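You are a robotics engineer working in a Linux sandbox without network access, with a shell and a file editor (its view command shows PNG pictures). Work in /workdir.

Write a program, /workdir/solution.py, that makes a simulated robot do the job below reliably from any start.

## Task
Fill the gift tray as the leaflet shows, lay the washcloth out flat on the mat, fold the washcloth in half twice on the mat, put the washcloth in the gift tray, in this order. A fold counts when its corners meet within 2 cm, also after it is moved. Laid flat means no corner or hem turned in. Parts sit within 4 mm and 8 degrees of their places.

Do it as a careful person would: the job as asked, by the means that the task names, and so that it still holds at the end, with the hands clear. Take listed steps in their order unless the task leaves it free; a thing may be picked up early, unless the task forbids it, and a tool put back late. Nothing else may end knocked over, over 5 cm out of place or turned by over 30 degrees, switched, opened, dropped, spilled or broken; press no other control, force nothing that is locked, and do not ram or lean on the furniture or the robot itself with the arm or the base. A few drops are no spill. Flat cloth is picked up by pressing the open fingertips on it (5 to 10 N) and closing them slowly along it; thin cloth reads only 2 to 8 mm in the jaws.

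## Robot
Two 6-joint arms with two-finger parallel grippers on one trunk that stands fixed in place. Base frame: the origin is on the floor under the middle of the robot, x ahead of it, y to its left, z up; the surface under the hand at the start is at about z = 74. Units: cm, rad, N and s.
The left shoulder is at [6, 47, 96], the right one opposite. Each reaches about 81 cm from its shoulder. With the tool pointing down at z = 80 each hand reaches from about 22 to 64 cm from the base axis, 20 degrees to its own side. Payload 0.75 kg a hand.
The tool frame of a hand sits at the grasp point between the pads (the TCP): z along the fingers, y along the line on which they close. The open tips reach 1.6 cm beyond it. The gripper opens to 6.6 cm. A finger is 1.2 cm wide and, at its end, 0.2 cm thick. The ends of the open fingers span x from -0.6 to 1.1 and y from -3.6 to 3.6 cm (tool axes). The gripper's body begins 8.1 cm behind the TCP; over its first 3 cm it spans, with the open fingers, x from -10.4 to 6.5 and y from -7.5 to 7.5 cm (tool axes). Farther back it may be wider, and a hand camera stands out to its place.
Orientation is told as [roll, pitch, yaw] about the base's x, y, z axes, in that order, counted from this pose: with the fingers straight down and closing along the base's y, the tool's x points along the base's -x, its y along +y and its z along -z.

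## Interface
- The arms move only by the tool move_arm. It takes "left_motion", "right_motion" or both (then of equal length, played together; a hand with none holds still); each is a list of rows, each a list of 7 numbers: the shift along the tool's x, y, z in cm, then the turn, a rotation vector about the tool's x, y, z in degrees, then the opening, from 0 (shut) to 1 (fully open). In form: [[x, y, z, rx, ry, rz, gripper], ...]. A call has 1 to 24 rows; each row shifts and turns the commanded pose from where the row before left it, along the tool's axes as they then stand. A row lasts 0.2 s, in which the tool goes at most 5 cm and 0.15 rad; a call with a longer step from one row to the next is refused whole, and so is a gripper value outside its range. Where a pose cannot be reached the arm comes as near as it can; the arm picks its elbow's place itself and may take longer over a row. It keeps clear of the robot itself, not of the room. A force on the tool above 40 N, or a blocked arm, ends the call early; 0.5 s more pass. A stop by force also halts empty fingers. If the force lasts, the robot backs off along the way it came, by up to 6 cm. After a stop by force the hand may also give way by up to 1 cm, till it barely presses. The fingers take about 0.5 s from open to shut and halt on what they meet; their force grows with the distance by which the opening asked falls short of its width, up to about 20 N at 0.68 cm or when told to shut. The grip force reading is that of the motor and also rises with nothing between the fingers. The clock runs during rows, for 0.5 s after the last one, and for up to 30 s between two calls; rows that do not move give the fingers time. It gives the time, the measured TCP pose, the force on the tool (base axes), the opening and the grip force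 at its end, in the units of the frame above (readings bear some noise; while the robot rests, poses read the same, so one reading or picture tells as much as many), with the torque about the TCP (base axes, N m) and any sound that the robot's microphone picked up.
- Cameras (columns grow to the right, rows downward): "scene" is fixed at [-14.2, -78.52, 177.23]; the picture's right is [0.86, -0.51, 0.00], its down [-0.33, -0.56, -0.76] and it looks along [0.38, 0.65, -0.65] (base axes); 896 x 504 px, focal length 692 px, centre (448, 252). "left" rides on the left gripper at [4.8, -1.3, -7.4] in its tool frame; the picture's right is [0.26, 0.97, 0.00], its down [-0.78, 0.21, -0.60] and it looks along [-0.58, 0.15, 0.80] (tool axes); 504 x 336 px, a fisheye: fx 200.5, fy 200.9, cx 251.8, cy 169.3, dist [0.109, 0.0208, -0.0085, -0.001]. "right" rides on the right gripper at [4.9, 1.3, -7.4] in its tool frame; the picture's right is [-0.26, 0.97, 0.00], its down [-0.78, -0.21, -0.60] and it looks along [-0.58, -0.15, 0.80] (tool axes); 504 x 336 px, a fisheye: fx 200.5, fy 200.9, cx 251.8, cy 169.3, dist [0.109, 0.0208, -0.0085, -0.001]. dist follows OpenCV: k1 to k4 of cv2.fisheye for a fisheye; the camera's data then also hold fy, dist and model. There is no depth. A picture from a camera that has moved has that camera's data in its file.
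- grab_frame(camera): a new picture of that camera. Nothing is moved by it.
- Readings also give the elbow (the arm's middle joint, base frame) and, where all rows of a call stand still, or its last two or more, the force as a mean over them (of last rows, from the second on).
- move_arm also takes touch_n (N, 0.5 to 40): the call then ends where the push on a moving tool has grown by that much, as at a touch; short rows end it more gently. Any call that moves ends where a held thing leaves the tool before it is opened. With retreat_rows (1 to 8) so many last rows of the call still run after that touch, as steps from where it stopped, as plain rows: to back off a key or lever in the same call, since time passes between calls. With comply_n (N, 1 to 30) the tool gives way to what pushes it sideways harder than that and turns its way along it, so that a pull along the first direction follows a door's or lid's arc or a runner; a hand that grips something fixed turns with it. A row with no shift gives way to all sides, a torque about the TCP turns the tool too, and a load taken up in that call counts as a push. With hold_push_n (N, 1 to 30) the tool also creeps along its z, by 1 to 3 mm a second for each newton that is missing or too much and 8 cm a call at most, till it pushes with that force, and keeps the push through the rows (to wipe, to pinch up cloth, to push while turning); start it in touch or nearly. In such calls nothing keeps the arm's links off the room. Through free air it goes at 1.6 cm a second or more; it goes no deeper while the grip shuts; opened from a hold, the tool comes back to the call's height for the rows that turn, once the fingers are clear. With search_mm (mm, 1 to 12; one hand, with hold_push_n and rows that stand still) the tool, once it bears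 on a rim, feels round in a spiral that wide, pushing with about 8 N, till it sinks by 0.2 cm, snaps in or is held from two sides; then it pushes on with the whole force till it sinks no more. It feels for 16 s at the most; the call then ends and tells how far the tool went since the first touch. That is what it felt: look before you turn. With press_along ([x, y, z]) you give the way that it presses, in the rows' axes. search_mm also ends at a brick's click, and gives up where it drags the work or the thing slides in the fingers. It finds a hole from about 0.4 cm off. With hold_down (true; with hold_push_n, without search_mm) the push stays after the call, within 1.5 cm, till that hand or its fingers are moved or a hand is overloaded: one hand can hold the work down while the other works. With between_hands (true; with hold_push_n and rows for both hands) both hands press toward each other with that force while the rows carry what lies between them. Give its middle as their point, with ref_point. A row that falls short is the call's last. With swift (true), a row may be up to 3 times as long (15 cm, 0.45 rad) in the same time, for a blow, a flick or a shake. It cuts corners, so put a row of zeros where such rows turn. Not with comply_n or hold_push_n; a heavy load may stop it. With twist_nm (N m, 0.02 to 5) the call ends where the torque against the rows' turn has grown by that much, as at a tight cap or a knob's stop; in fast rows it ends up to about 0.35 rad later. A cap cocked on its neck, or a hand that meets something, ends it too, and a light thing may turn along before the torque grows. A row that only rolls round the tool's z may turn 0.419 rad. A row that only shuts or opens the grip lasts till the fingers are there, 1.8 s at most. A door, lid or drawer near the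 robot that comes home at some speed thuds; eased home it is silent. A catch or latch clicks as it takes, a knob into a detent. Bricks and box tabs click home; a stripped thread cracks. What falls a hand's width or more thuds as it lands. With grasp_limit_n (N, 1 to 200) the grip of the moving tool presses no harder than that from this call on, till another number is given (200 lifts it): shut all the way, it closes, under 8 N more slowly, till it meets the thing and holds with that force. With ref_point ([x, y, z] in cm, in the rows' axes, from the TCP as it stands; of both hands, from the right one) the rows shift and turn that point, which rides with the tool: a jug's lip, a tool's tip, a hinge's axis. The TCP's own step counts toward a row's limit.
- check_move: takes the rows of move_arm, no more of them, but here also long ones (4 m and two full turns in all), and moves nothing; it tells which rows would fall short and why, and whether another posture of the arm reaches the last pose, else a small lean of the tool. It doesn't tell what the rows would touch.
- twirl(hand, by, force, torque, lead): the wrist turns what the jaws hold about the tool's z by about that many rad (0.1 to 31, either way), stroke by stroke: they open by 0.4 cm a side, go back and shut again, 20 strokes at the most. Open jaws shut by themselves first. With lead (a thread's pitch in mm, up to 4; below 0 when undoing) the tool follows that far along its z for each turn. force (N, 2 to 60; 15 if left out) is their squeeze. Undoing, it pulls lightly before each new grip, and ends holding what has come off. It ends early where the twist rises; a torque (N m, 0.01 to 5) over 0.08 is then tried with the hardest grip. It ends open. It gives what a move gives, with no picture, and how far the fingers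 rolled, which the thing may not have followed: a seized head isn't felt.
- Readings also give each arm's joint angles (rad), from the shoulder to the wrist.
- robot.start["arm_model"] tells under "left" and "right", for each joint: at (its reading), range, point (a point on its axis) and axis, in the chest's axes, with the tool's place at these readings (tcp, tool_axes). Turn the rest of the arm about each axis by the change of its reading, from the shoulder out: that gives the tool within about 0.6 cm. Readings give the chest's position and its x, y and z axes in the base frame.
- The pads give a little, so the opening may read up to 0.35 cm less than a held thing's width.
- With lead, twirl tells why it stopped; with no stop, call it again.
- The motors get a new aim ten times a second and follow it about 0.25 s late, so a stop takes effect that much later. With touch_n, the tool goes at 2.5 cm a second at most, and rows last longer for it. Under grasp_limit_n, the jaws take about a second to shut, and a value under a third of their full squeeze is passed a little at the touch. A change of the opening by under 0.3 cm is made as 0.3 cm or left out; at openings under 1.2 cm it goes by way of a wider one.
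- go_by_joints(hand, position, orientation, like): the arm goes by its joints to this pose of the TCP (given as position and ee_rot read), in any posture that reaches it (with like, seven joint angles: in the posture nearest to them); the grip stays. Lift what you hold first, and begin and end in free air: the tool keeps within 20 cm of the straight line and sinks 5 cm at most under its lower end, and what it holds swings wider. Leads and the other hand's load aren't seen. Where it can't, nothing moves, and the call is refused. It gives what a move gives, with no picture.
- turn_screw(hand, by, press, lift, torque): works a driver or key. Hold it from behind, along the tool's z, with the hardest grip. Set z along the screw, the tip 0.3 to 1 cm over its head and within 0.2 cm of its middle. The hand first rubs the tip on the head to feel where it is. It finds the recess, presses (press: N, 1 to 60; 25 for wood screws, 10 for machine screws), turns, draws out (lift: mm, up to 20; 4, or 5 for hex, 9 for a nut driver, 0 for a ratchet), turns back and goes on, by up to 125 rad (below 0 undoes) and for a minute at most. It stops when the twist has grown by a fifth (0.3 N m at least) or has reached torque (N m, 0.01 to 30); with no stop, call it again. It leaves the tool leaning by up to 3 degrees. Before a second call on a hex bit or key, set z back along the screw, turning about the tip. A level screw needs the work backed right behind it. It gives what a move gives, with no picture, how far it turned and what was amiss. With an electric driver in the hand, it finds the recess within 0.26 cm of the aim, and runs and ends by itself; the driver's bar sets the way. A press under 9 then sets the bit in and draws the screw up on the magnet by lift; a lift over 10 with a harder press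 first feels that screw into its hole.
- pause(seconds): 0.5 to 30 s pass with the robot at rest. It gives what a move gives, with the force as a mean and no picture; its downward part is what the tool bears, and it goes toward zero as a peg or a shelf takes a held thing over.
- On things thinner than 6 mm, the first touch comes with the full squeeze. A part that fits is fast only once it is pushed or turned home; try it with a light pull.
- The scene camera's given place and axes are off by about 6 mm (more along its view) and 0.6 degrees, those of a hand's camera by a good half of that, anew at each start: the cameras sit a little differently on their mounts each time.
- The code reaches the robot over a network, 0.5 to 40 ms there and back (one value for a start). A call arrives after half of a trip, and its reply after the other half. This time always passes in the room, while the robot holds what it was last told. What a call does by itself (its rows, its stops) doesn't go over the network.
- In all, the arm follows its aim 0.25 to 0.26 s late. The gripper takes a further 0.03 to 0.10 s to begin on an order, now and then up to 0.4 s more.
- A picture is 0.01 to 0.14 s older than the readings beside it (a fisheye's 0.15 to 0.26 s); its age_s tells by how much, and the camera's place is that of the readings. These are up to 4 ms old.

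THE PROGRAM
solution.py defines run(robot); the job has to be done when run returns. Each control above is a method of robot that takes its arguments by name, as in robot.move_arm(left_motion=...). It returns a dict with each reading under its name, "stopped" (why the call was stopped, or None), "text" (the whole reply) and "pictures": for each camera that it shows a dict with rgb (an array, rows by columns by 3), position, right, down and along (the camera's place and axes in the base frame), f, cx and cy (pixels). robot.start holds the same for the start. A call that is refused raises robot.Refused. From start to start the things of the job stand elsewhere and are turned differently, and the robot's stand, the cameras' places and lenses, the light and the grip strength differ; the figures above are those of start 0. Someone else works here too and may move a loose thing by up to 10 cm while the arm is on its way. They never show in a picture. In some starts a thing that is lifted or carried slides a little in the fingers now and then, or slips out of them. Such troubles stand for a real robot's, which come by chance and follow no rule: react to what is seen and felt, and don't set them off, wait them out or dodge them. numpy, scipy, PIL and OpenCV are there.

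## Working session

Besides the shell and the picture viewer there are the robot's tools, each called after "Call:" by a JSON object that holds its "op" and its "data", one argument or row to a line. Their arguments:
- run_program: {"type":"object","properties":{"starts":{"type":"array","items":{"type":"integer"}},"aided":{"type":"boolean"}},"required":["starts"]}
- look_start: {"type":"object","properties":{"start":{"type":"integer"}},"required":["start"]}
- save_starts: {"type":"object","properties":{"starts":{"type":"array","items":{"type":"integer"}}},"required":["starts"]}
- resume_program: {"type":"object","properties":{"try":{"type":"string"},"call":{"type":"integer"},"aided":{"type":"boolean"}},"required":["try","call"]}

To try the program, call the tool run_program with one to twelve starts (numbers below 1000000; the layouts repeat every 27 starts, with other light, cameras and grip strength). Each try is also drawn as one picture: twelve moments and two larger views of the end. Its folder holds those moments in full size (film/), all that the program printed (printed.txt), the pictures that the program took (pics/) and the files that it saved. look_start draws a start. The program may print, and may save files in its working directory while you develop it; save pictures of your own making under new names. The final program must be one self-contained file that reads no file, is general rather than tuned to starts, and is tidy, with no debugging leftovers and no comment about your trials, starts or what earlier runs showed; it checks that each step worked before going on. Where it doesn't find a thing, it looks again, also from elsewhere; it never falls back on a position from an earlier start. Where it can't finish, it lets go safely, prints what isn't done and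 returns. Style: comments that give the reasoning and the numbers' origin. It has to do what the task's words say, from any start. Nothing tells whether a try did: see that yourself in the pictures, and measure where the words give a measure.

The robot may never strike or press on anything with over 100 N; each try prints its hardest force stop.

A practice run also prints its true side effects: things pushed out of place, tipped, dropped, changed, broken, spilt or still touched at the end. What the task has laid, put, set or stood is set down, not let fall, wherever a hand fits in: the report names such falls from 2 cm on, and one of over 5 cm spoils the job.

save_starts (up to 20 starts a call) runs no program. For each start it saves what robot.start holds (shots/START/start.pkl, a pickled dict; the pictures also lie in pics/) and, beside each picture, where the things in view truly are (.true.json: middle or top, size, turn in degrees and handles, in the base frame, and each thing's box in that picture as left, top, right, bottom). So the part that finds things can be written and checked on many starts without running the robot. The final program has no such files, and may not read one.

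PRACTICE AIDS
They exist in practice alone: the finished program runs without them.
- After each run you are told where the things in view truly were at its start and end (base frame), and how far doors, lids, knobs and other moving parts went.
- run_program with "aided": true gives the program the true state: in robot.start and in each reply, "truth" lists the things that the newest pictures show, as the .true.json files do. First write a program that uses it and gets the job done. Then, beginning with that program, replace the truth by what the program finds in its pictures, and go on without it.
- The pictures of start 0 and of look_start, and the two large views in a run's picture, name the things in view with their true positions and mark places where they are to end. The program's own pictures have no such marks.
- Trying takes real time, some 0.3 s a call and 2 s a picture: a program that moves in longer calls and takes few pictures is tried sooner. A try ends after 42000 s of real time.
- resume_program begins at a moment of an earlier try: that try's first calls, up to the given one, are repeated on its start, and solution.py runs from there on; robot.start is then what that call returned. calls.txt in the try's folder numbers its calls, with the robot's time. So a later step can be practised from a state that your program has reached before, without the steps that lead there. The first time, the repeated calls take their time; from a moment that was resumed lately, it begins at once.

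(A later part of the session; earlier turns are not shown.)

```bash
cd /workdir && wc -l src/*.py dev/*.py
```

```text
   441 src/a_core.py
   338 src/b_view.py
    97 src/c_shapes.py
   184 src/d_things.py
   493 src/e_bench.py
   310 src/f_tray.py
   110 src/g_outline.py
   329 src/h_spread.py
   208 src/i_fold.py
    50 dev/cal1.py
    17 dev/cal2.py
    23 dev/cal3.py
    33 dev/col.py
   101 dev/e10.py
   156 dev/e11.py
    41 dev/e2.py
    32 dev/e3.py
   100 dev/e4.py
   115 dev/e5.py
    32 dev/e6.py
     8 dev/e7.py
    74 dev/e8.py
   147 dev/e9.py
    48 dev/explib.py
    33 dev/fing.py
    69 dev/geo.py
    18 dev/jt.py
    30 dev/lay.py
    16 dev/lay2.py
    41 dev/log.py
    33 dev/meas.py
    15 dev/mkres.py
    30 dev/mock.py
    10 dev/mont.py
    14 dev/mv.py
    13 dev/ov.py
    34 dev/r1.py
    33 dev/r2.py
    57 dev/rd.py
    27 dev/res.py
    10 dev/s.py
    13 dev/sheet.py
    10 dev/show.py
     1 dev/state.py
    19 dev/sw.py
    31 dev/t_ask.py
    14 dev/t_balm.py
    10 dev/t_cal.py
     6 dev/t_call.py
    12 dev/t_carry.py
    21 dev/t_e10.py
    16 dev/t_f2.py
     8 dev/t_film.py
    12 dev/t_find.py
     8 dev/t_flat.py
    16 dev/t_mat.py
    56 dev/t_mock10.py
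    57 dev/t_mock11.py
    17 dev/t_mock5.py
    52 dev/t_mock7.py
    42 dev/t_mock8.py
    51 dev/t_mock9.py
    20 dev/t_mockr.py
    14 dev/t_out.py
    12 dev/t_pk.py
    25 dev/t_plan.py
    24 dev/t_refit.py
    14 dev/t_stock.py
    21 dev/t_traylay.py
     8 dev/truth.py
     9 dev/tt.py
    42 dev/xc.py
  4631 total
```

```bash
cd /workdir && cat dev/e11.py
```

```text
# ---- classical second fold: experiments ----
LIMIT = 440
# layout: list of (variant, grasp number, pre-skew, apex, hold from the open edge)
PLAN = {1: [('V1', 0, 0, 9, 2.2), ('V2', 1, 0, 9, 2.2)], 2: [('V2', 0, 0, 9, 2.2), ('V1', 1, 1, 11, 2.2)], 10: [('V1', 1, 0, 11, 2.2), ('V3', 0, 0, 9, 5)],
        11: [('V3', 0, 0, 9, 7.5), ('V1', 2, 1, 9, 2.2)], 15: [('V1', 2, 0, 7, 2.2), ('V3', 1, 0, 11, 5)], 17: [('V2', 2, 0, 11, 2.2), ('V3', 2, 0, 11, 7.5)],
        18: [('V3', 1, 0, 11, 5), ('V2', 3, 0, 7, 2.2)], 16: [('V1', 3, 1, 9, 2.2), ('V2', 0, 0, 9, 2.2)], 26: [('V3', 2, 0, 7, 3), ('V1', 0, 1, 9, 2.2)]}
# opening, outer finger outside the hem, scoop tilt, aim of the closed tips
GRASPS = [(4.6, 0.7, 10, -0.5), (5.0, 0.6, 17, -0.5), (4.0, 0.6, 12, -0.9), (6.0, 0.7, 12, -0.6)]
class TimeUp(Exception): pass
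def cloth_truth():
    w = LOG.truth['washcloth']; return apply(G, w['own_corners']), w['lies_open']
def report(tag, **k):
    C, o = cloth_truth(); LOG.note('state', name=tag, C=C, open=o, B=apply(G, LOG.truth['washcloth']['corners']), centre=apply(G, LOG.truth['washcloth']['centre']), **k); return C
def gaps(C): return np.sort(cdist(C[:, :2], C[:, :2])[np.triu_indices(4, 1)]).round(2)
_see = Spreader.see_cloth
def see_cloth(self):
    if LOG.time > LIMIT and not self.late: raise TimeUp()
    n = LOG.n; o = _see(self); LOG.note('outline', first=n, points=o.points, real=o.real, truth=cloth_truth()); report('seen'); return o
Spreader.see_cloth = see_cloth
Folder.late = False
def side_pinches(self, corners):
    middles, plan = middles_of(corners), {}
    for arm in self.arms:
        k = np.argmax(arm.side * middles[:, 1]); inward = unit(middles[k - 2] - middles[k])
        point = np.r_[(middles[k] + 1.5 * inward + self.shifts[arm.name] * AHEAD)[:2], MAT_TOP + CLOTH_LAYER]
        plan[arm] = self.easiest_pinch(arm, point, np.cross(inward, UP))
    return plan if all(plan.values()) else None
Folder.side_pinches = side_pinches; Folder.shifts = {'left': 0, 'right': 0}
def fold_one(p, corners, turned, skew):
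    # A is the left hand's end if turned; the top half is the far one then
    p.shifts = {'left': -0.7 * skew, 'right': 0.2 * skew} if turned else {'left': 0, 'right': 0}
    middle, span, swing, yaws = p.take_sides(corners); length = CLOTH_SIDE / 2 - PINCH / 2
    lifts = [p.abreast(middle + height * UP, span, swing, yaws) for height in (3, length + 3)]
    p.go({arm: lifts[0][arm] + lifts[1][arm] for arm in p.arms}, 12, free=False)
    yaws = {arm: yaws[arm] - swing for arm in p.arms}; holds = {arm: (arm.side * span / 2 * heading(90), yaws[arm]) for arm in p.arms}
    y = p.cloth_centre()[1]
    if not turned:
        end = np.array([max(45, p.mat[0, 3] - 3), y, MAT_TOP]); p.cloth_at = end - 6 * AHEAD
        p.go(p.lay_paths(holds, end, AHEAD, length, 7), 12, free=False); p.release(p.arms, AHEAD); return
    goal = np.array([max(43.2, p.mat[0, 3] - 3.5), np.clip(-2, p.mat[1, 3] - 10.5, p.mat[1, 3] + 10.5), MAT_TOP]); first = np.array([goal[0] + 0.5, y, MAT_TOP])
    p.go(p.lay_paths(holds, first - 6 * AHEAD, -AHEAD, length, 7), 12, free=False); report('laid1', d=AHEAD)
    way = heading(-90); steps = [p.abreast(first + (goal - 3.5 * way - first) * a / 90 + 6 * heading(180 + a) + UP, span, a, {arm: yaws[arm] + a for arm in p.arms}) for a in (22, 45, 68, 90)]
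    p.go({arm: sum((s[arm] for s in steps), []) for arm in p.arms}, 9, free=False); report('turned', d=-way)
    p.go(p.abreast(goal + 6 * way + UP, span, 90, {arm: yaws[arm] + 90 for arm in p.arms}), 6, free=False); p.cloth_at = goal
    p.release(p.arms, way)
def posed(arm, point, d, aside, apart, scoop, reach=True):
    v = scoop * d + apart * aside; M = arm.hand(point, bearing(aside), norm(v), bearing(v), TIPS)
    return arm.leaning(M, TIPS) if reach else M
def fold_two(p, corners, variant, number, apex, inset):
    middles = middles_of(corners); one = p.right if corners[:, 1].mean() < 1 else p.left
    k = np.argmax(one.side * middles[:, 1]) if variant == 'V3' else np.argmin(middles[:, 0])
    A, B = corners[[k, k - 1]], corners[[(k + 1) % 4, k - 2]]
    o = np.argsort(A[:, 0] if variant == 'V3' else -A[:, 1]); A, B = A[o], B[o]   # open corner first
    d, h = unit(level(B.mean(0) - A.mean(0))), unit(level(A[1] - A[0])); hb = unit(level(B[1] - B[0]))
    W, outside, scoop, aim = GRASPS[number % 4]; c = W / 2 - outside
    if variant == 'V3': hands = {one: (A[0] + inset * h, B[0] + inset * hb, h, 0)}; p.make_way(p.other(one), pose((0, -one.side * 30, 0)))
    else: hands = {p.left: (A[0] + inset * h, B[0] + inset * hb, h, 24), p.right: (A[1] - inset * h, B[1] - inset * hb, -h, 24)}
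    first = next(iter(hands))
    def at(arm, point, z, tilt, reach=True): return posed(arm, np.r_[point[:2], MAT_TOP + z], d, hands[arm][2], hands[arm][3], tilt, reach)
    def note(tag, **k): return report(tag, d=d, h=h, tips={a.name: tips_of(a.tool) for a in hands}, w=[a.width for a in hands], F=[a.force for a in hands], leans=[round(lean_of(a.tool)) for a in hands], **k)
    grasp = {arm: v[0] + c * d for arm, v in hands.items()}; lift = {arm: 0.6 * np.sin(np.radians(v[3])) for arm, v in hands.items()}
    p.go({arm: [at(arm, grasp[arm] - 2 * hands[arm][2] * (variant != 'V3') + 1.5 * d, 12, 0)] for arm in hands}, openings={arm: W for arm in hands})
    for arm in hands: p.look(arm)
    C0 = note('before', variant=variant, grasp=GRASPS[number % 4], apex=apex, inset=inset, box=np.r_[A, B]); iA = np.argsort(norm((C0 - A[0])[:, :2]))[:2]; iB = [i for i in range(4) if i not in iA]
    for z, speed in ((3.2, 15), (2.2, 5)): p.go({arm: [at(arm, grasp[arm], z, scoop, False)] for arm in hands}, speed)
    p.go({arm: [at(arm, grasp[arm], aim + lift[arm], scoop, False)] for arm in hands}, 4, free=False); note('pressed')
    p.grip(list(hands), 0); note('shut')
    p.go({arm: [at(arm, grasp[arm] + 1.0 * d, 4.5, scoop)] for arm in hands}, 6); C = note('lifted'); LOG.grab_frame(camera='scene')
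    for arm in hands: p.look(arm)
    if (C[iA, 2].min() < MAT_TOP + 1.6 and inset < 4) or min(a.width for a in hands) < 0.36:
        p.go({arm: [at(arm, grasp[arm] + 1.2 * d, 1.0, scoop)] for arm in hands}, 6, free=False); p.release(list(hands), -d, W); raise Lost('layer missed')
    def moved(): return level(cloth_truth()[0][iB].mean(0) - C0[iB].mean(0))
    if variant != 'V2':
        flop = W - outside - 1.0
        for tries in range(2):
            m = moved(); ends = {arm: hands[arm][1] + m - flop * d for arm in hands}
            def point(arm, s): return grasp[arm] + s * (ends[arm] - grasp[arm])
            p.go({arm: [at(arm, point(arm, s), z, t) for s, z, t in ((0.22, 0.8 * apex, scoop / 2), (0.5, apex, 0))] for arm in hands}, 9); note('apex'); LOG.grab_frame(camera='scene')
            p.go({arm: [at(arm, point(arm, s), z, 0) for s, z in ((0.72, 0.85 * apex), (0.87, 2.4 + 0.38 * apex))] for arm in hands}, 9); note('over')
            if (moved() - m) @ d < 3 or tries: break
            p.go({arm: [at(arm, point(arm, s), z, t) for s, z, t in ((0.5, apex, 0), (0.22, 0.8 * apex, scoop / 2), (0.04, 4.5, scoop))] for arm in hands}, 12); note('back'); apex += 4
        for arm in hands: p.look(arm)
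        ends = {arm: hands[arm][1] + moved() - flop * d for arm in hands}; way, tilt = d, 0
    else:
        length = CLOTH_SIDE - (W - outside); near = max(33.0, p.mat[0, 3] - 16); middle = sum(grasp.values()) / 2; off = {arm: norm(grasp[arm] - middle) * arm.side * heading(90) for arm in hands}
        y = np.clip(-3, p.mat[1, 3] - 10, p.mat[1, 3] + 10); d, h = AHEAD, heading(-90); hands = {arm: (0, 0, -arm.side * heading(90), 24) for arm in hands}
        def path(steps, speed): p.go({arm: [at(arm, np.array([x, y, 0]) + off[arm], z, t) for x, z, t in steps] for arm in hands}, speed)
        path([(middle[0] + 3, 16, 0), (near - 4, length + 2.5, 0)], 14); note('hang'); LOG.grab_frame(camera='scene')
        path([(near + 2.5, length - 2.5, 0), (near + 17, apex + 2, 0)], 12); note('apex'); LOG.grab_frame(camera='scene')
        for arm in hands: p.look(arm)
        b = level(cloth_truth()[0][iB].mean(0))
        path([(b[0] + 12.5, apex, 5), (b[0] + 8, 0.85 * apex, scoop), (b[0] + 5, 2.4 + 0.38 * apex, scoop + 8)], 9); note('over')
        for arm in hands: p.look(arm)
        b = level(cloth_truth()[0][iB].mean(0)); flop = W - outside - 1.0; way, tilt = -d, scoop + 10
        ends = {arm: b + inset * h + off[arm] - off[first] + flop * d for arm in hands}
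    p.go({arm: [at(arm, ends[arm], 2.4, tilt)] for arm in hands}, 5); note('down', way=way)
    p.grip(list(hands), 3.5); note('opened')
    p.cloth_at = sum(ends.values()) / len(ends) - 5 * way
    p.go({arm: [arm.leaning(shifted(arm.tool, way + z * UP - (z > 5) * 2 * hands[arm][2] * (variant != 'V3')), TIPS) for z in (2.5, 11)] for arm in hands}, 10); C = note('released', way=way); LOG.grab_frame(camera='scene')
    for arm in hands: p.look(arm)
    return unit(way - h)
def corner_ops(p, out, kind):
    C = report('fold2', d=out); tip = C.mean(0); tip = tip + ((C - tip) @ out).max() * out
    deep = 5.6 if kind else 2.5; point = np.r_[(tip - deep * out)[:2], MAT_TOP]
    plans = [(lean_of(plan[0]), arm.side, arm, plan) for arm in p.arms for plan in [p.easiest_pinch(arm, point, np.cross(UP, out), FULL_OPEN)] if plan]
    if not plans or gaps(C)[-1] > 4.2: return
    _, _, arm, (M, yaw) = min(plans); p.make_way(p.other(arm), M)
    p.go({arm: [p.above(arm, M)]}, openings={arm: FULL_OPEN}); p.look(arm)
    p.go({arm: [raised(M, 3.2)]}, 15); p.go({arm: [raised(M, 2.4)]}, 5); p.go({arm: [raised(M, -0.9 if kind else -0.3)]}, 4, free=False); F = arm.force
    p.grip(arm, 0); report('cshut', d=out, w=[arm.width], tips={arm.name: tips_of(arm.tool)}, kind=kind, F=[F], leans=[round(lean_of(M))])
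    length = 21.5 - deep
    def path(drag): return [p.carrying(arm, point + along * out + height * UP, yaw) for along, height in ((-length - drag, length + 3.5), (1 - length - drag / 2, length - 1), (-length / 3, length / 2), (-1.0, 2.5), (0, 0.3))]
    if arm.can(*path(2), *path(-1)):
        p.go({arm: path(-1)[::-1][1:]}, 14); report('chang', d=out, w=[arm.width], tips={arm.name: tips_of(arm.tool)})
        p.go({arm: path(2)}, 12); report('claid', d=out, w=[arm.width], tips={arm.name: tips_of(arm.tool)})
    p.grip(arm, FULL_OPEN); p.go({arm: [raised(arm.tool, 3), p.above(arm, M)]}, 12); report('copen', d=out); p.look(arm)
def unfold(p, out):
    C = cloth_truth()[0]; tip = Tip(0, C[np.argmax(C[:, 2])] - 3.0 * out, out, (90, 90)); p.inside_tip = lambda tip, inset: np.r_[(tip.point - 0.6 * out)[:2], MAT_TOP + 1.5]
    def take_tip(arm, pinch):
        p.press_and_close({arm: pinch.tool})
        if arm.width < 0.12: raise Lost('unfold missed')
        return tips_of(pinch.tool)
    p.take_tip = take_tip
    try:
        options = [(o.cost, k, arm, o) for k, arm in enumerate(p.arms) for o in p.pinches(arm, tip)[:1]]
        if options: say('UNFOLD'); p.lay_from_one(*min(options)[2:])
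    finally: del p.inside_tip, p.take_tip
def cloth_main(p, lay):
    for turn in itertools.count():
        variant, number, skew, apex, inset = PLAN[lay][turn % 2]
        p.late = False; p.shifts = {'left': 0, 'right': 0}; corners = p.spread(); report('FLAT'); p.late = True
        try:
            fold_one(p, corners, variant != 'V3', skew)
            for more in range(3):
                o = p.find_cloth(); corners, stray = o.box(); C = report('fold1', corners=corners, stray=stray, points=o.points, skew=skew, d=AHEAD if variant == 'V3' else heading(90))
                if gaps(C)[1] > 4.5: raise Lost('bad fold 1')
                try:
                    out = fold_two(p, corners, variant, number + more, apex, inset); break
                except Lost as e:
                    say('LOST', e); p.put_down()
            else: continue
            p.find_cloth(); corner_ops(p, out, (lay + turn) % 2)
            if LOG.time > LIMIT - 90: return
            unfold(p, out)
        except Lost as e:
            say('LOST', e); p.put_down()
def main(robot):
    global G
    p = Folder(robot); p.mat, views = calibrate(p); lay = layout()
    LOG.note('cal', mat=p.mat, errors={a.name: a.errors for a in p.arms}, mounts={a.name: a.mounts for a in p.arms})
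    G = p.mat @ inv(upright(*LOG.truth['mat']['top'], 0))
    p.take_stock(views); audit(p, 'stock'); p.persist(p.things[TRAY], p.clear_mat)
    p.cloth_at = p.cloth_points.mean(0); p.cloth_points = np.zeros((0, 3))
    try: cloth_main(p, lay)
    except TimeUp: pass
run = logged(main)
```

```bash
cd /workdir && cat src/a_core.py
```

```text
import copy
import itertools

import cv2
import numpy as np
from scipy.ndimage import gaussian_filter1d, minimum_filter1d
from scipy.optimize import least_squares
from scipy.spatial.distance import cdist

TABLE = 74.0      # height of the table top; all heights are calibrated to it
TIP = 1.6         # the fingertips reach this far beyond the TCP
TIPS = np.array([0.4, 0.0, TIP])   # the middle between their ends, in the tool frame
FULL_OPEN = 6.6   # widest opening of the jaws
UP = np.array([0.0, 0.0, 1.0])
DOWN_AXES = np.diag([-1.0, 1.0, -1.0])   # tool axes at roll = pitch = yaw = 0


class Trouble(Exception):
    """A step did not work; the text says which."""


class Lost(Trouble):
    """A move, a grasp or a placing failed in a way that is worth another try."""


# ---------------------------------------------------------------------------
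# Poses (4 x 4 matrices, cm; angles named yaw or tilt are in degrees)
# ---------------------------------------------------------------------------

def rot(vector):
    return cv2.Rodrigues(np.array(vector, float))[0]


def rotvec(R):
    axis = np.array([R[2, 1] - R[1, 2], R[0, 2] - R[2, 0], R[1, 0] - R[0, 1]]) / 2
    sin, cos = np.linalg.norm(axis), (np.trace(R) - 1) / 2
    if cos < -0.9:
        return cv2.Rodrigues(np.ascontiguousarray(R))[0].ravel()
    return axis * (np.arctan2(sin, cos) / sin if sin > 1e-12 else 1.0)


def pose(position=(0, 0, 0), R=None):
    M = np.eye(4)
    M[:3, 3] = position
    if R is not None:
        M[:3, :3] = R
    return M


def spin(yaw):
    return rot(UP * np.radians(yaw))


def upright(x, y, z, yaw):
    return pose((x, y, z), spin(yaw))


def yaw_of(M):
    return bearing(M[:2, 0])


def bearing(v):
    return np.degrees(np.arctan2(v[1], v[0]))


def heading(yaw):
    return spin(yaw)[:, 0]


def wrap(angle, period=360.0):
    return (angle + period / 2) % period - period / 2


def unit(v):
    return v / np.maximum(np.linalg.norm(v, axis=-1, keepdims=True), 1e-9)


def norm(v):
    return np.linalg.norm(v, axis=-1)


def inv(M):
    return pose(-M[:3, :3].T @ M[:3, 3], M[:3, :3].T)


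def apply(M, points):
    return np.asarray(points, float) @ M[:3, :3].T + M[:3, 3]


def from_six(v):
    return pose(v[:3], rot(v[3:]))


def to_six(M):
    return np.r_[M[:3, 3], rotvec(M[:3, :3])]


def shifted(M, by):
    return pose(M[:3, 3] + by, M[:3, :3])


def raised(M, height):
    return shifted(M, UP * height)


def orthonormal(R):
    u, _, vt = np.linalg.svd(R)
    return u @ vt


def camera_pose(picture):
    axes = np.c_[picture["right"], picture["down"], picture["along"]]
    return pose(picture["position"], orthonormal(axes))


# ---------------------------------------------------------------------------
# Arms
# ---------------------------------------------------------------------------

JOINTS = [0, 1, 3, 4, 5, 6]   # the third of the seven readings is a dummy
HAND_LENGTH = 20.0            # wrist centre to TCP, from the arm model
WRIST_REACH = 59.3            # upper arm 30.6 + forearm 30, less a bend of the elbow
ELBOW_LIMIT = 2.47            # the arm silently stays short of bends over about 2.53 rad
# Friction and gravity leave each joint this far from its aim (rad) after a move
# up (1) or down (-1) its range. They are first values; each arm refines them.
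JOINT_LAG = {1: (-0.006, 0.002, 0.0, -0.005, -0.004, -0.008), -1: (0.006, 0.022, 0.02, 0.005, 0.006, 0.008)}
# The robot keeps these corners of the hand (fingers, rail, camera, back; tool
# axes) off its base plate. They and the limits come from check_move's answers.
HAND_CORNERS = np.array([[x, side * y, z] for side in (1, -1) for x, y, z in (
    (1.5, 3.6, 1.6), (2.2, 4.9, -1.0), (-1.6, 4.9, -1.0), (3.3, 7.4, -4.2), (-3.4, 7.4, -4.2), (6.6, 1.5, -6.4),
    (-9.8, 2.0, -9.5))])
PLATE_FRONT, PLATE_TOP = 18.7, 84.5


class Arm:
    """Kinematics and state of one arm.

    The readings come from the motors and are off by constant joint offsets.
    `nominal` maps joints to the pose that the robot reports and is commanded
    in; `true` maps them to where the hand really is, once calibrated.
    """

    def __init__(self, name, start):
        model = start["arm_model"][name]
        chest = np.array(start["chest position"])
        self.name = name
        self.side = 1 if name == "left" else -1
        self.rest = np.array(model["at"])[JOINTS]
        self.range = np.array(model["range"])[JOINTS]
        self.points = np.array(model["point"])[JOINTS] + chest
        self.axes = unit(np.array(model["axis"])[JOINTS])
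        self.home = pose(model["tcp"] + chest, orthonormal(np.array(model["tool_axes"]).T))
        self.shoulder = self.points[1]
        self.errors = np.zeros(18)   # joint offsets, camera mount, arm base
        self.lag = {way: np.array(lag) for way, lag in JOINT_LAG.items()}
        self.opening, self.view = 1.0, None
        self.read(start)
        self.lose_aim()
        self.mounts = [to_six(inv(self.nominal(self.q)) @ camera_pose(start["pictures"][name]))]

    def read(self, reply):
        roll, pitch, yaw = reply[self.name + "_ee_rot"]
        R = rot([0, 0, yaw]) @ rot([0, pitch, 0]) @ rot([roll, 0, 0]) @ DOWN_AXES
        # The pose is told to 0.1 mm, the joints only to 1 mrad: refine them.
        joints = np.array(reply[self.name + "_joint angles"])[JOINTS]
        self.q = self.invert(pose(reply[self.name + "_position"], R), joints)
        self.force = np.array(reply[self.name + "_contact_force"])
        self.width = reply[self.name + "_gripper_width"]
        self.squeeze = reply[self.name + "_gripper_force"]

    def chain(self, q):
        """Tool pose and its Jacobian by the product of the joints' turns."""
        M, axes, points = np.eye(4), [], []
        for axis, point, angle in zip(self.axes, self.points, q - self.rest):
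            axes.append(M[:3, :3] @ axis)
            points.append(apply(M, point))
            R = rot(axis * angle)
            M = M @ pose(point - R @ point, R)
        M = M @ self.home
        return M, np.vstack([np.cross(axes, M[:3, 3] - np.array(points)).T, np.array(axes).T])

    def nominal(self, q):
        return self.chain(q)[0]

    def invert(self, target, q):
        """Damped Newton steps from q to the joints of a nominal pose."""
        scale = np.r_[1, 1, 1, [HAND_LENGTH] * 3]
        for _ in range(40):
            M, J = self.chain(q)
            miss = scale * np.r_[target[:3, 3] - M[:3, 3], rotvec(target[:3, :3] @ M[:3, :3].T)]
            if np.abs(miss).max() < 1e-3:
                break
            J = J * scale[:, None]
            step = np.linalg.solve(J.T @ J + 0.05 * np.eye(6), J.T @ miss)
            q = q + step / max(1.0, np.abs(step).max() / 0.4)
        return q

    def base(self, errors):
        return pose(self.shoulder) @ from_six(errors[12:]) @ pose(-self.shoulder)

    def true(self, q, errors=None):
        errors = self.errors if errors is None else errors
        return self.base(errors) @ self.nominal(q + errors[:6])

    def mount(self, errors=None):
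        """True pose of the camera in the tool frame."""
        errors = self.errors if errors is None else errors
        return from_six(errors[6:12]) @ self.told_mount()

    def told_mount(self):
        return from_six(np.mean(self.mounts, axis=0))

    @property
    def tool(self):
        return self.true(self.q)

    pose = tool

    def solve(self, target, reach=WRIST_REACH):
        """Joints (elbow up, wrist unflipped) for a true pose, or None."""
        target = inv(self.base(self.errors)) @ target
        wrist = target[:3, 3] - HAND_LENGTH * target[:3, 2] - self.shoulder
        if norm(wrist) > reach:
            return None
        azimuth = np.radians(bearing(wrist))
        q = np.array([azimuth * self.axes[0, 2], 0.3, 1.4, 0.0, 1.2, 0.0])
        sideways = self.nominal(q)[:3, :2].T @ target[:3, 0]
        q[5] = np.arctan2(sideways[1], sideways[0]) * np.sign(self.axes[5] @ self.home[:3, 2])
        q = self.invert(target, q)
        if norm(to_six(inv(self.nominal(q)) @ target)) > 0.02:
            return None
        q = q - self.errors[:6]
        q[5] = wrap(q[5], 2 * np.pi)
        inside = (q > self.range[:, 0] + 0.05) & (q < self.range[:, 1] - 0.05)
        # A nearly straight wrist would make the forearm spin: keep it bent.
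        return q if inside.all() and q[4] > 0.15 and abs(q[3]) < 1.4 else None

    def meets_plate(self, M):
        x, y, z = apply(M, HAND_CORNERS).T
        # The arms' own feet stand on the plate and are taller.
        wall = np.where(np.abs(np.abs(y) - abs(self.shoulder[1])) < 12, PLATE_TOP + 6, PLATE_TOP)
        return ((x < PLATE_FRONT) & (z < wall)).any()

    def can(self, *poses):
        """Whether the arm reaches all these poses with some room to spare."""
        for M in poses:
            q = None if self.meets_plate(M) else self.solve(M, WRIST_REACH - 0.5)
            if q is None or q[2] > ELBOW_LIMIT:
                return False
        return True

    def azimuth(self, point):
        return bearing(np.asarray(point)[:2] - self.shoulder[:2])

    def hand(self, point, yaw, tilt=0.0, lean=None, held=(0, 0, 0)):
        """Tool pose with its point `held` at a place: fingers down and the camera
        looking along yaw, then tilted so that the fingers point toward the
        direction lean (away from the shoulder, if none is given)."""
        lean = self.azimuth(point) if lean is None else lean
        R = rot(np.radians(tilt) * heading(lean - 90)) @ spin(yaw) @ DOWN_AXES
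        return pose(np.array(point) - R @ held, R)

    def leaning(self, M, held=(0, 0, 0)):
        """A pose, tilted about a point of the tool as far as the arm needs to reach it."""
        point = apply(M, held)
        for tilt in np.radians(np.arange(0, 70, 2)):
            R = rot(tilt * heading(self.azimuth(point) - 90)) @ M[:3, :3]
            if norm(point - R @ held - HAND_LENGTH * R[:, 2] - self.shoulder) < WRIST_REACH - 1.5:
                break
        return pose(point - R @ held, R)

    def reaching(self, point, yaw, tilt=0.0, held=(0, 0, 0)):
        return self.leaning(self.hand(point, yaw, tilt, None, held), held)

    def viewing(self, point, distance, yaw, tilt=0.0, ahead=8.0):
        """A pose from which the camera sees a point so many degrees ahead of the
        fingers' direction. The fingers leave -8 to 18 degrees free."""
        for more in range(int(tilt), 75, 3):
            M = self.hand(point, yaw, more)
            sight = rot([0, -np.radians(ahead), 0])[:, 2]
            M[:3, 3] = point - M[:3, :3] @ (distance * sight + self.mount()[:3, 3])
            if self.can(M):
                return M
        return None

    def lose_aim(self):
        """Rows count from the robot's aim, which is unknown at first and after a
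        stop or a push. The next long free move shows it again."""
        self.aim, self.lost_aim = self.q - (self.lag[1] + self.lag[-1]) / 2, True

    def aim_for(self, q, q_from):
        """The aim that friction turns into the joints q, coming from q_from."""
        ways = [q - q_from > 0.002, q - q_from < -0.002]
        return q - np.select(ways, [self.lag[1], self.lag[-1]], self.q - self.aim)

    def learn(self, turned):
        """After a free move, joints that slid show their lag, or else the aim."""
        slid = np.abs(turned) > 0.03
        surplus = (self.q - self.aim - np.where(turned > 0, self.lag[1], self.lag[-1])) * slid
        if self.lost_aim or np.abs(surplus).max() > 0.04:
            self.aim, self.lost_aim = self.aim + surplus, slid.sum() < 5
        else:
            for way in self.lag:
                self.lag[way] += 0.25 * surplus * (np.sign(turned) == way)


def eased(count):
    """Shares of a path after each of so many rows, slower at both ends."""
    middle = np.arange(count) + 0.5
    steps = np.minimum(1.0, np.minimum(middle, count - middle) / 1.5)
    return np.cumsum(steps) / steps.sum()


class Body:
    """Both arms: motion, grip and pictures."""

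    def __init__(self, robot):
        self.robot = robot
        self.left, self.right = self.arms = [Arm(name, robot.start) for name in ("left", "right")]
        self.moved = False
        self.table_colour = {}

    def call(self, control, **arguments):
        try:
            reply = getattr(self.robot, control)(**arguments)
        except self.robot.Refused as refusal:
            raise Trouble(f"{control} was refused: {refusal}") from None
        for arm in self.arms:
            arm.read(reply)
        self.moved = control != "pause"
        return reply

    def pause(self, seconds=0.5):
        self.call("pause", seconds=seconds)

    @staticmethod
    def line(arm, start, end, count):
        """Rows for a straight way of the TCP. The orientation follows the
        joints, so that the wrist turns the way that its range allows."""
        first, last = arm.nominal(start), arm.nominal(end)
        rows, before = [], first
        for share in eased(count):
            M = arm.nominal(start + share * (end - start))
            M[:3, 3] = first[:3, 3] + share * (last[:3, 3] - first[:3, 3])
            rows.append(to_six(inv(before) @ M))
            before = M
        return np.array(rows)

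    def play(self, aims, speed=20.0, openings=None, **options):
        """Runs the arms together through their lists of aims; False if stopped."""
        rows = {arm: [] for arm in aims}
        for leg in range(len(next(iter(aims.values())))):
            for count in itertools.count(1):
                lines = [self.line(arm, ([arm.aim] + way)[leg], way[leg], count) for arm, way in aims.items()]
                steps = np.vstack(lines)
                # A row lasts 0.2 s and may turn by 0.15 rad.
                if norm(steps[:, :3]).max() <= speed * 0.2 and norm(steps[:, 3:]).max() <= 0.145:
                    break
            for arm, steps in zip(aims, lines):
                rows[arm].extend(steps)
        for arm, way in aims.items():
            if openings and arm in openings:
                arm.opening = float(np.clip(openings[arm] / FULL_OPEN, 0, 1))
            rows[arm] = [[*map(float, row[:3]), *map(float, np.degrees(row[3:])), arm.opening]
                         for row in rows[arm]]
            arm.aim = way[-1]
        for first in range(0, len(rows[arm]), 24):
            motions = {arm.name + "_motion": rows[arm][first:first + 24] for arm in aims}
            reply = self.call("move_arm", **motions, **options)
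            if reply["stopped"] or "out of reach" in reply["text"]:
                for arm in aims:
                    arm.lose_aim()
                return False
        return True

    def move_both(self, paths, speed=20.0, openings=None, free=True, **options):
        """Moves hands through lists of true poses; False if stopped on the way.
        `free` says that nothing but a light load acts on the hands at the end."""
        aims, last_start = {}, {}
        for arm, path in paths.items():
            joints = [arm.solve(M, WRIST_REACH + 0.7) for M in path]
            if any(q is None for q in joints):
                raise Lost(f"the {arm.name} hand cannot reach {path[-1][:3, 3].round()}")
            aims[arm] = [arm.aim_for(q, before) for q, before in zip(joints, [arm.q] + joints)]
            last_start[arm] = ([arm.q] + joints)[-2]
        arrived = self.play(aims, speed, openings, **options)
        if arrived and free:
            for arm in paths:
                arm.learn(arm.q - last_start[arm])
        return arrived

    def move(self, arm, *path, speed=20.0, opening=None, **options):
        return self.move_both({arm: path}, speed, None if opening is None else {arm: opening}, **options)

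    def creep(self, arm, target, point=(0, 0, 0), within=0.12, tries=3):
        """Corrects a pose in free air till a point of the tool is where the target
        has it. Every move scatters by about 1 mm, so less is a matter of luck."""
        def miss():
            return norm((apply(arm.tool, point) - apply(target, point)) * (1, 1, 0.5))

        for _ in range(tries):
            if miss() < within:
                break
            self.move(arm, target, speed=5.0)
        return miss()

    def push(self, arm, force, rows, opening=None, **options):
        """Presses straight down with a force for so many rows; then, if an
        opening is given, the jaws go to it while the push lasts."""
        motion = [[0.0] * 6 + [arm.opening]] * rows
        if opening is not None:
            arm.opening = opening / FULL_OPEN
            motion += [[0.0] * 6 + [arm.opening]] * 2
        reply = self.call("move_arm", **{arm.name + "_motion": motion}, hold_push_n=force,
                          press_along=(-arm.tool[2, :3]).tolist(), **options)
        arm.lose_aim()
        return reply

    def grip(self, arms, opening, limit=200):
        """Sets the jaws of one or two hands; the second row lets them settle."""
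        arms = arms if isinstance(arms, (list, tuple)) else [arms]
        for arm in arms:
            arm.opening = float(np.clip(opening / FULL_OPEN, 0, 1))
        motions = {arm.name + "_motion": [[0.0] * 6 + [arm.opening]] * 2 for arm in arms}
        self.call("move_arm", **motions, grasp_limit_n=limit)

    def look(self, arm):
        """A picture from a hand, with the calibrated pose of its camera."""
        if self.moved:
            self.pause()   # pictures are 0.26 s old, and the arm trails by as much
        picture = self.robot.grab_frame(camera=arm.name)["pictures"][arm.name]
        told = camera_pose(picture)
        if len(arm.mounts) < 6:
            arm.mounts.append(to_six(inv(arm.nominal(arm.q)) @ told))
        arm.q = arm.invert(told @ inv(arm.told_mount()), arm.q)
        view = View(picture, arm.tool @ arm.mount(), arm)
        if arm.name not in self.table_colour:
            self.table_colour[arm.name] = view.find_table_colour()
        view.balance(self.table_colour[arm.name])
        arm.view = view
        return view
```

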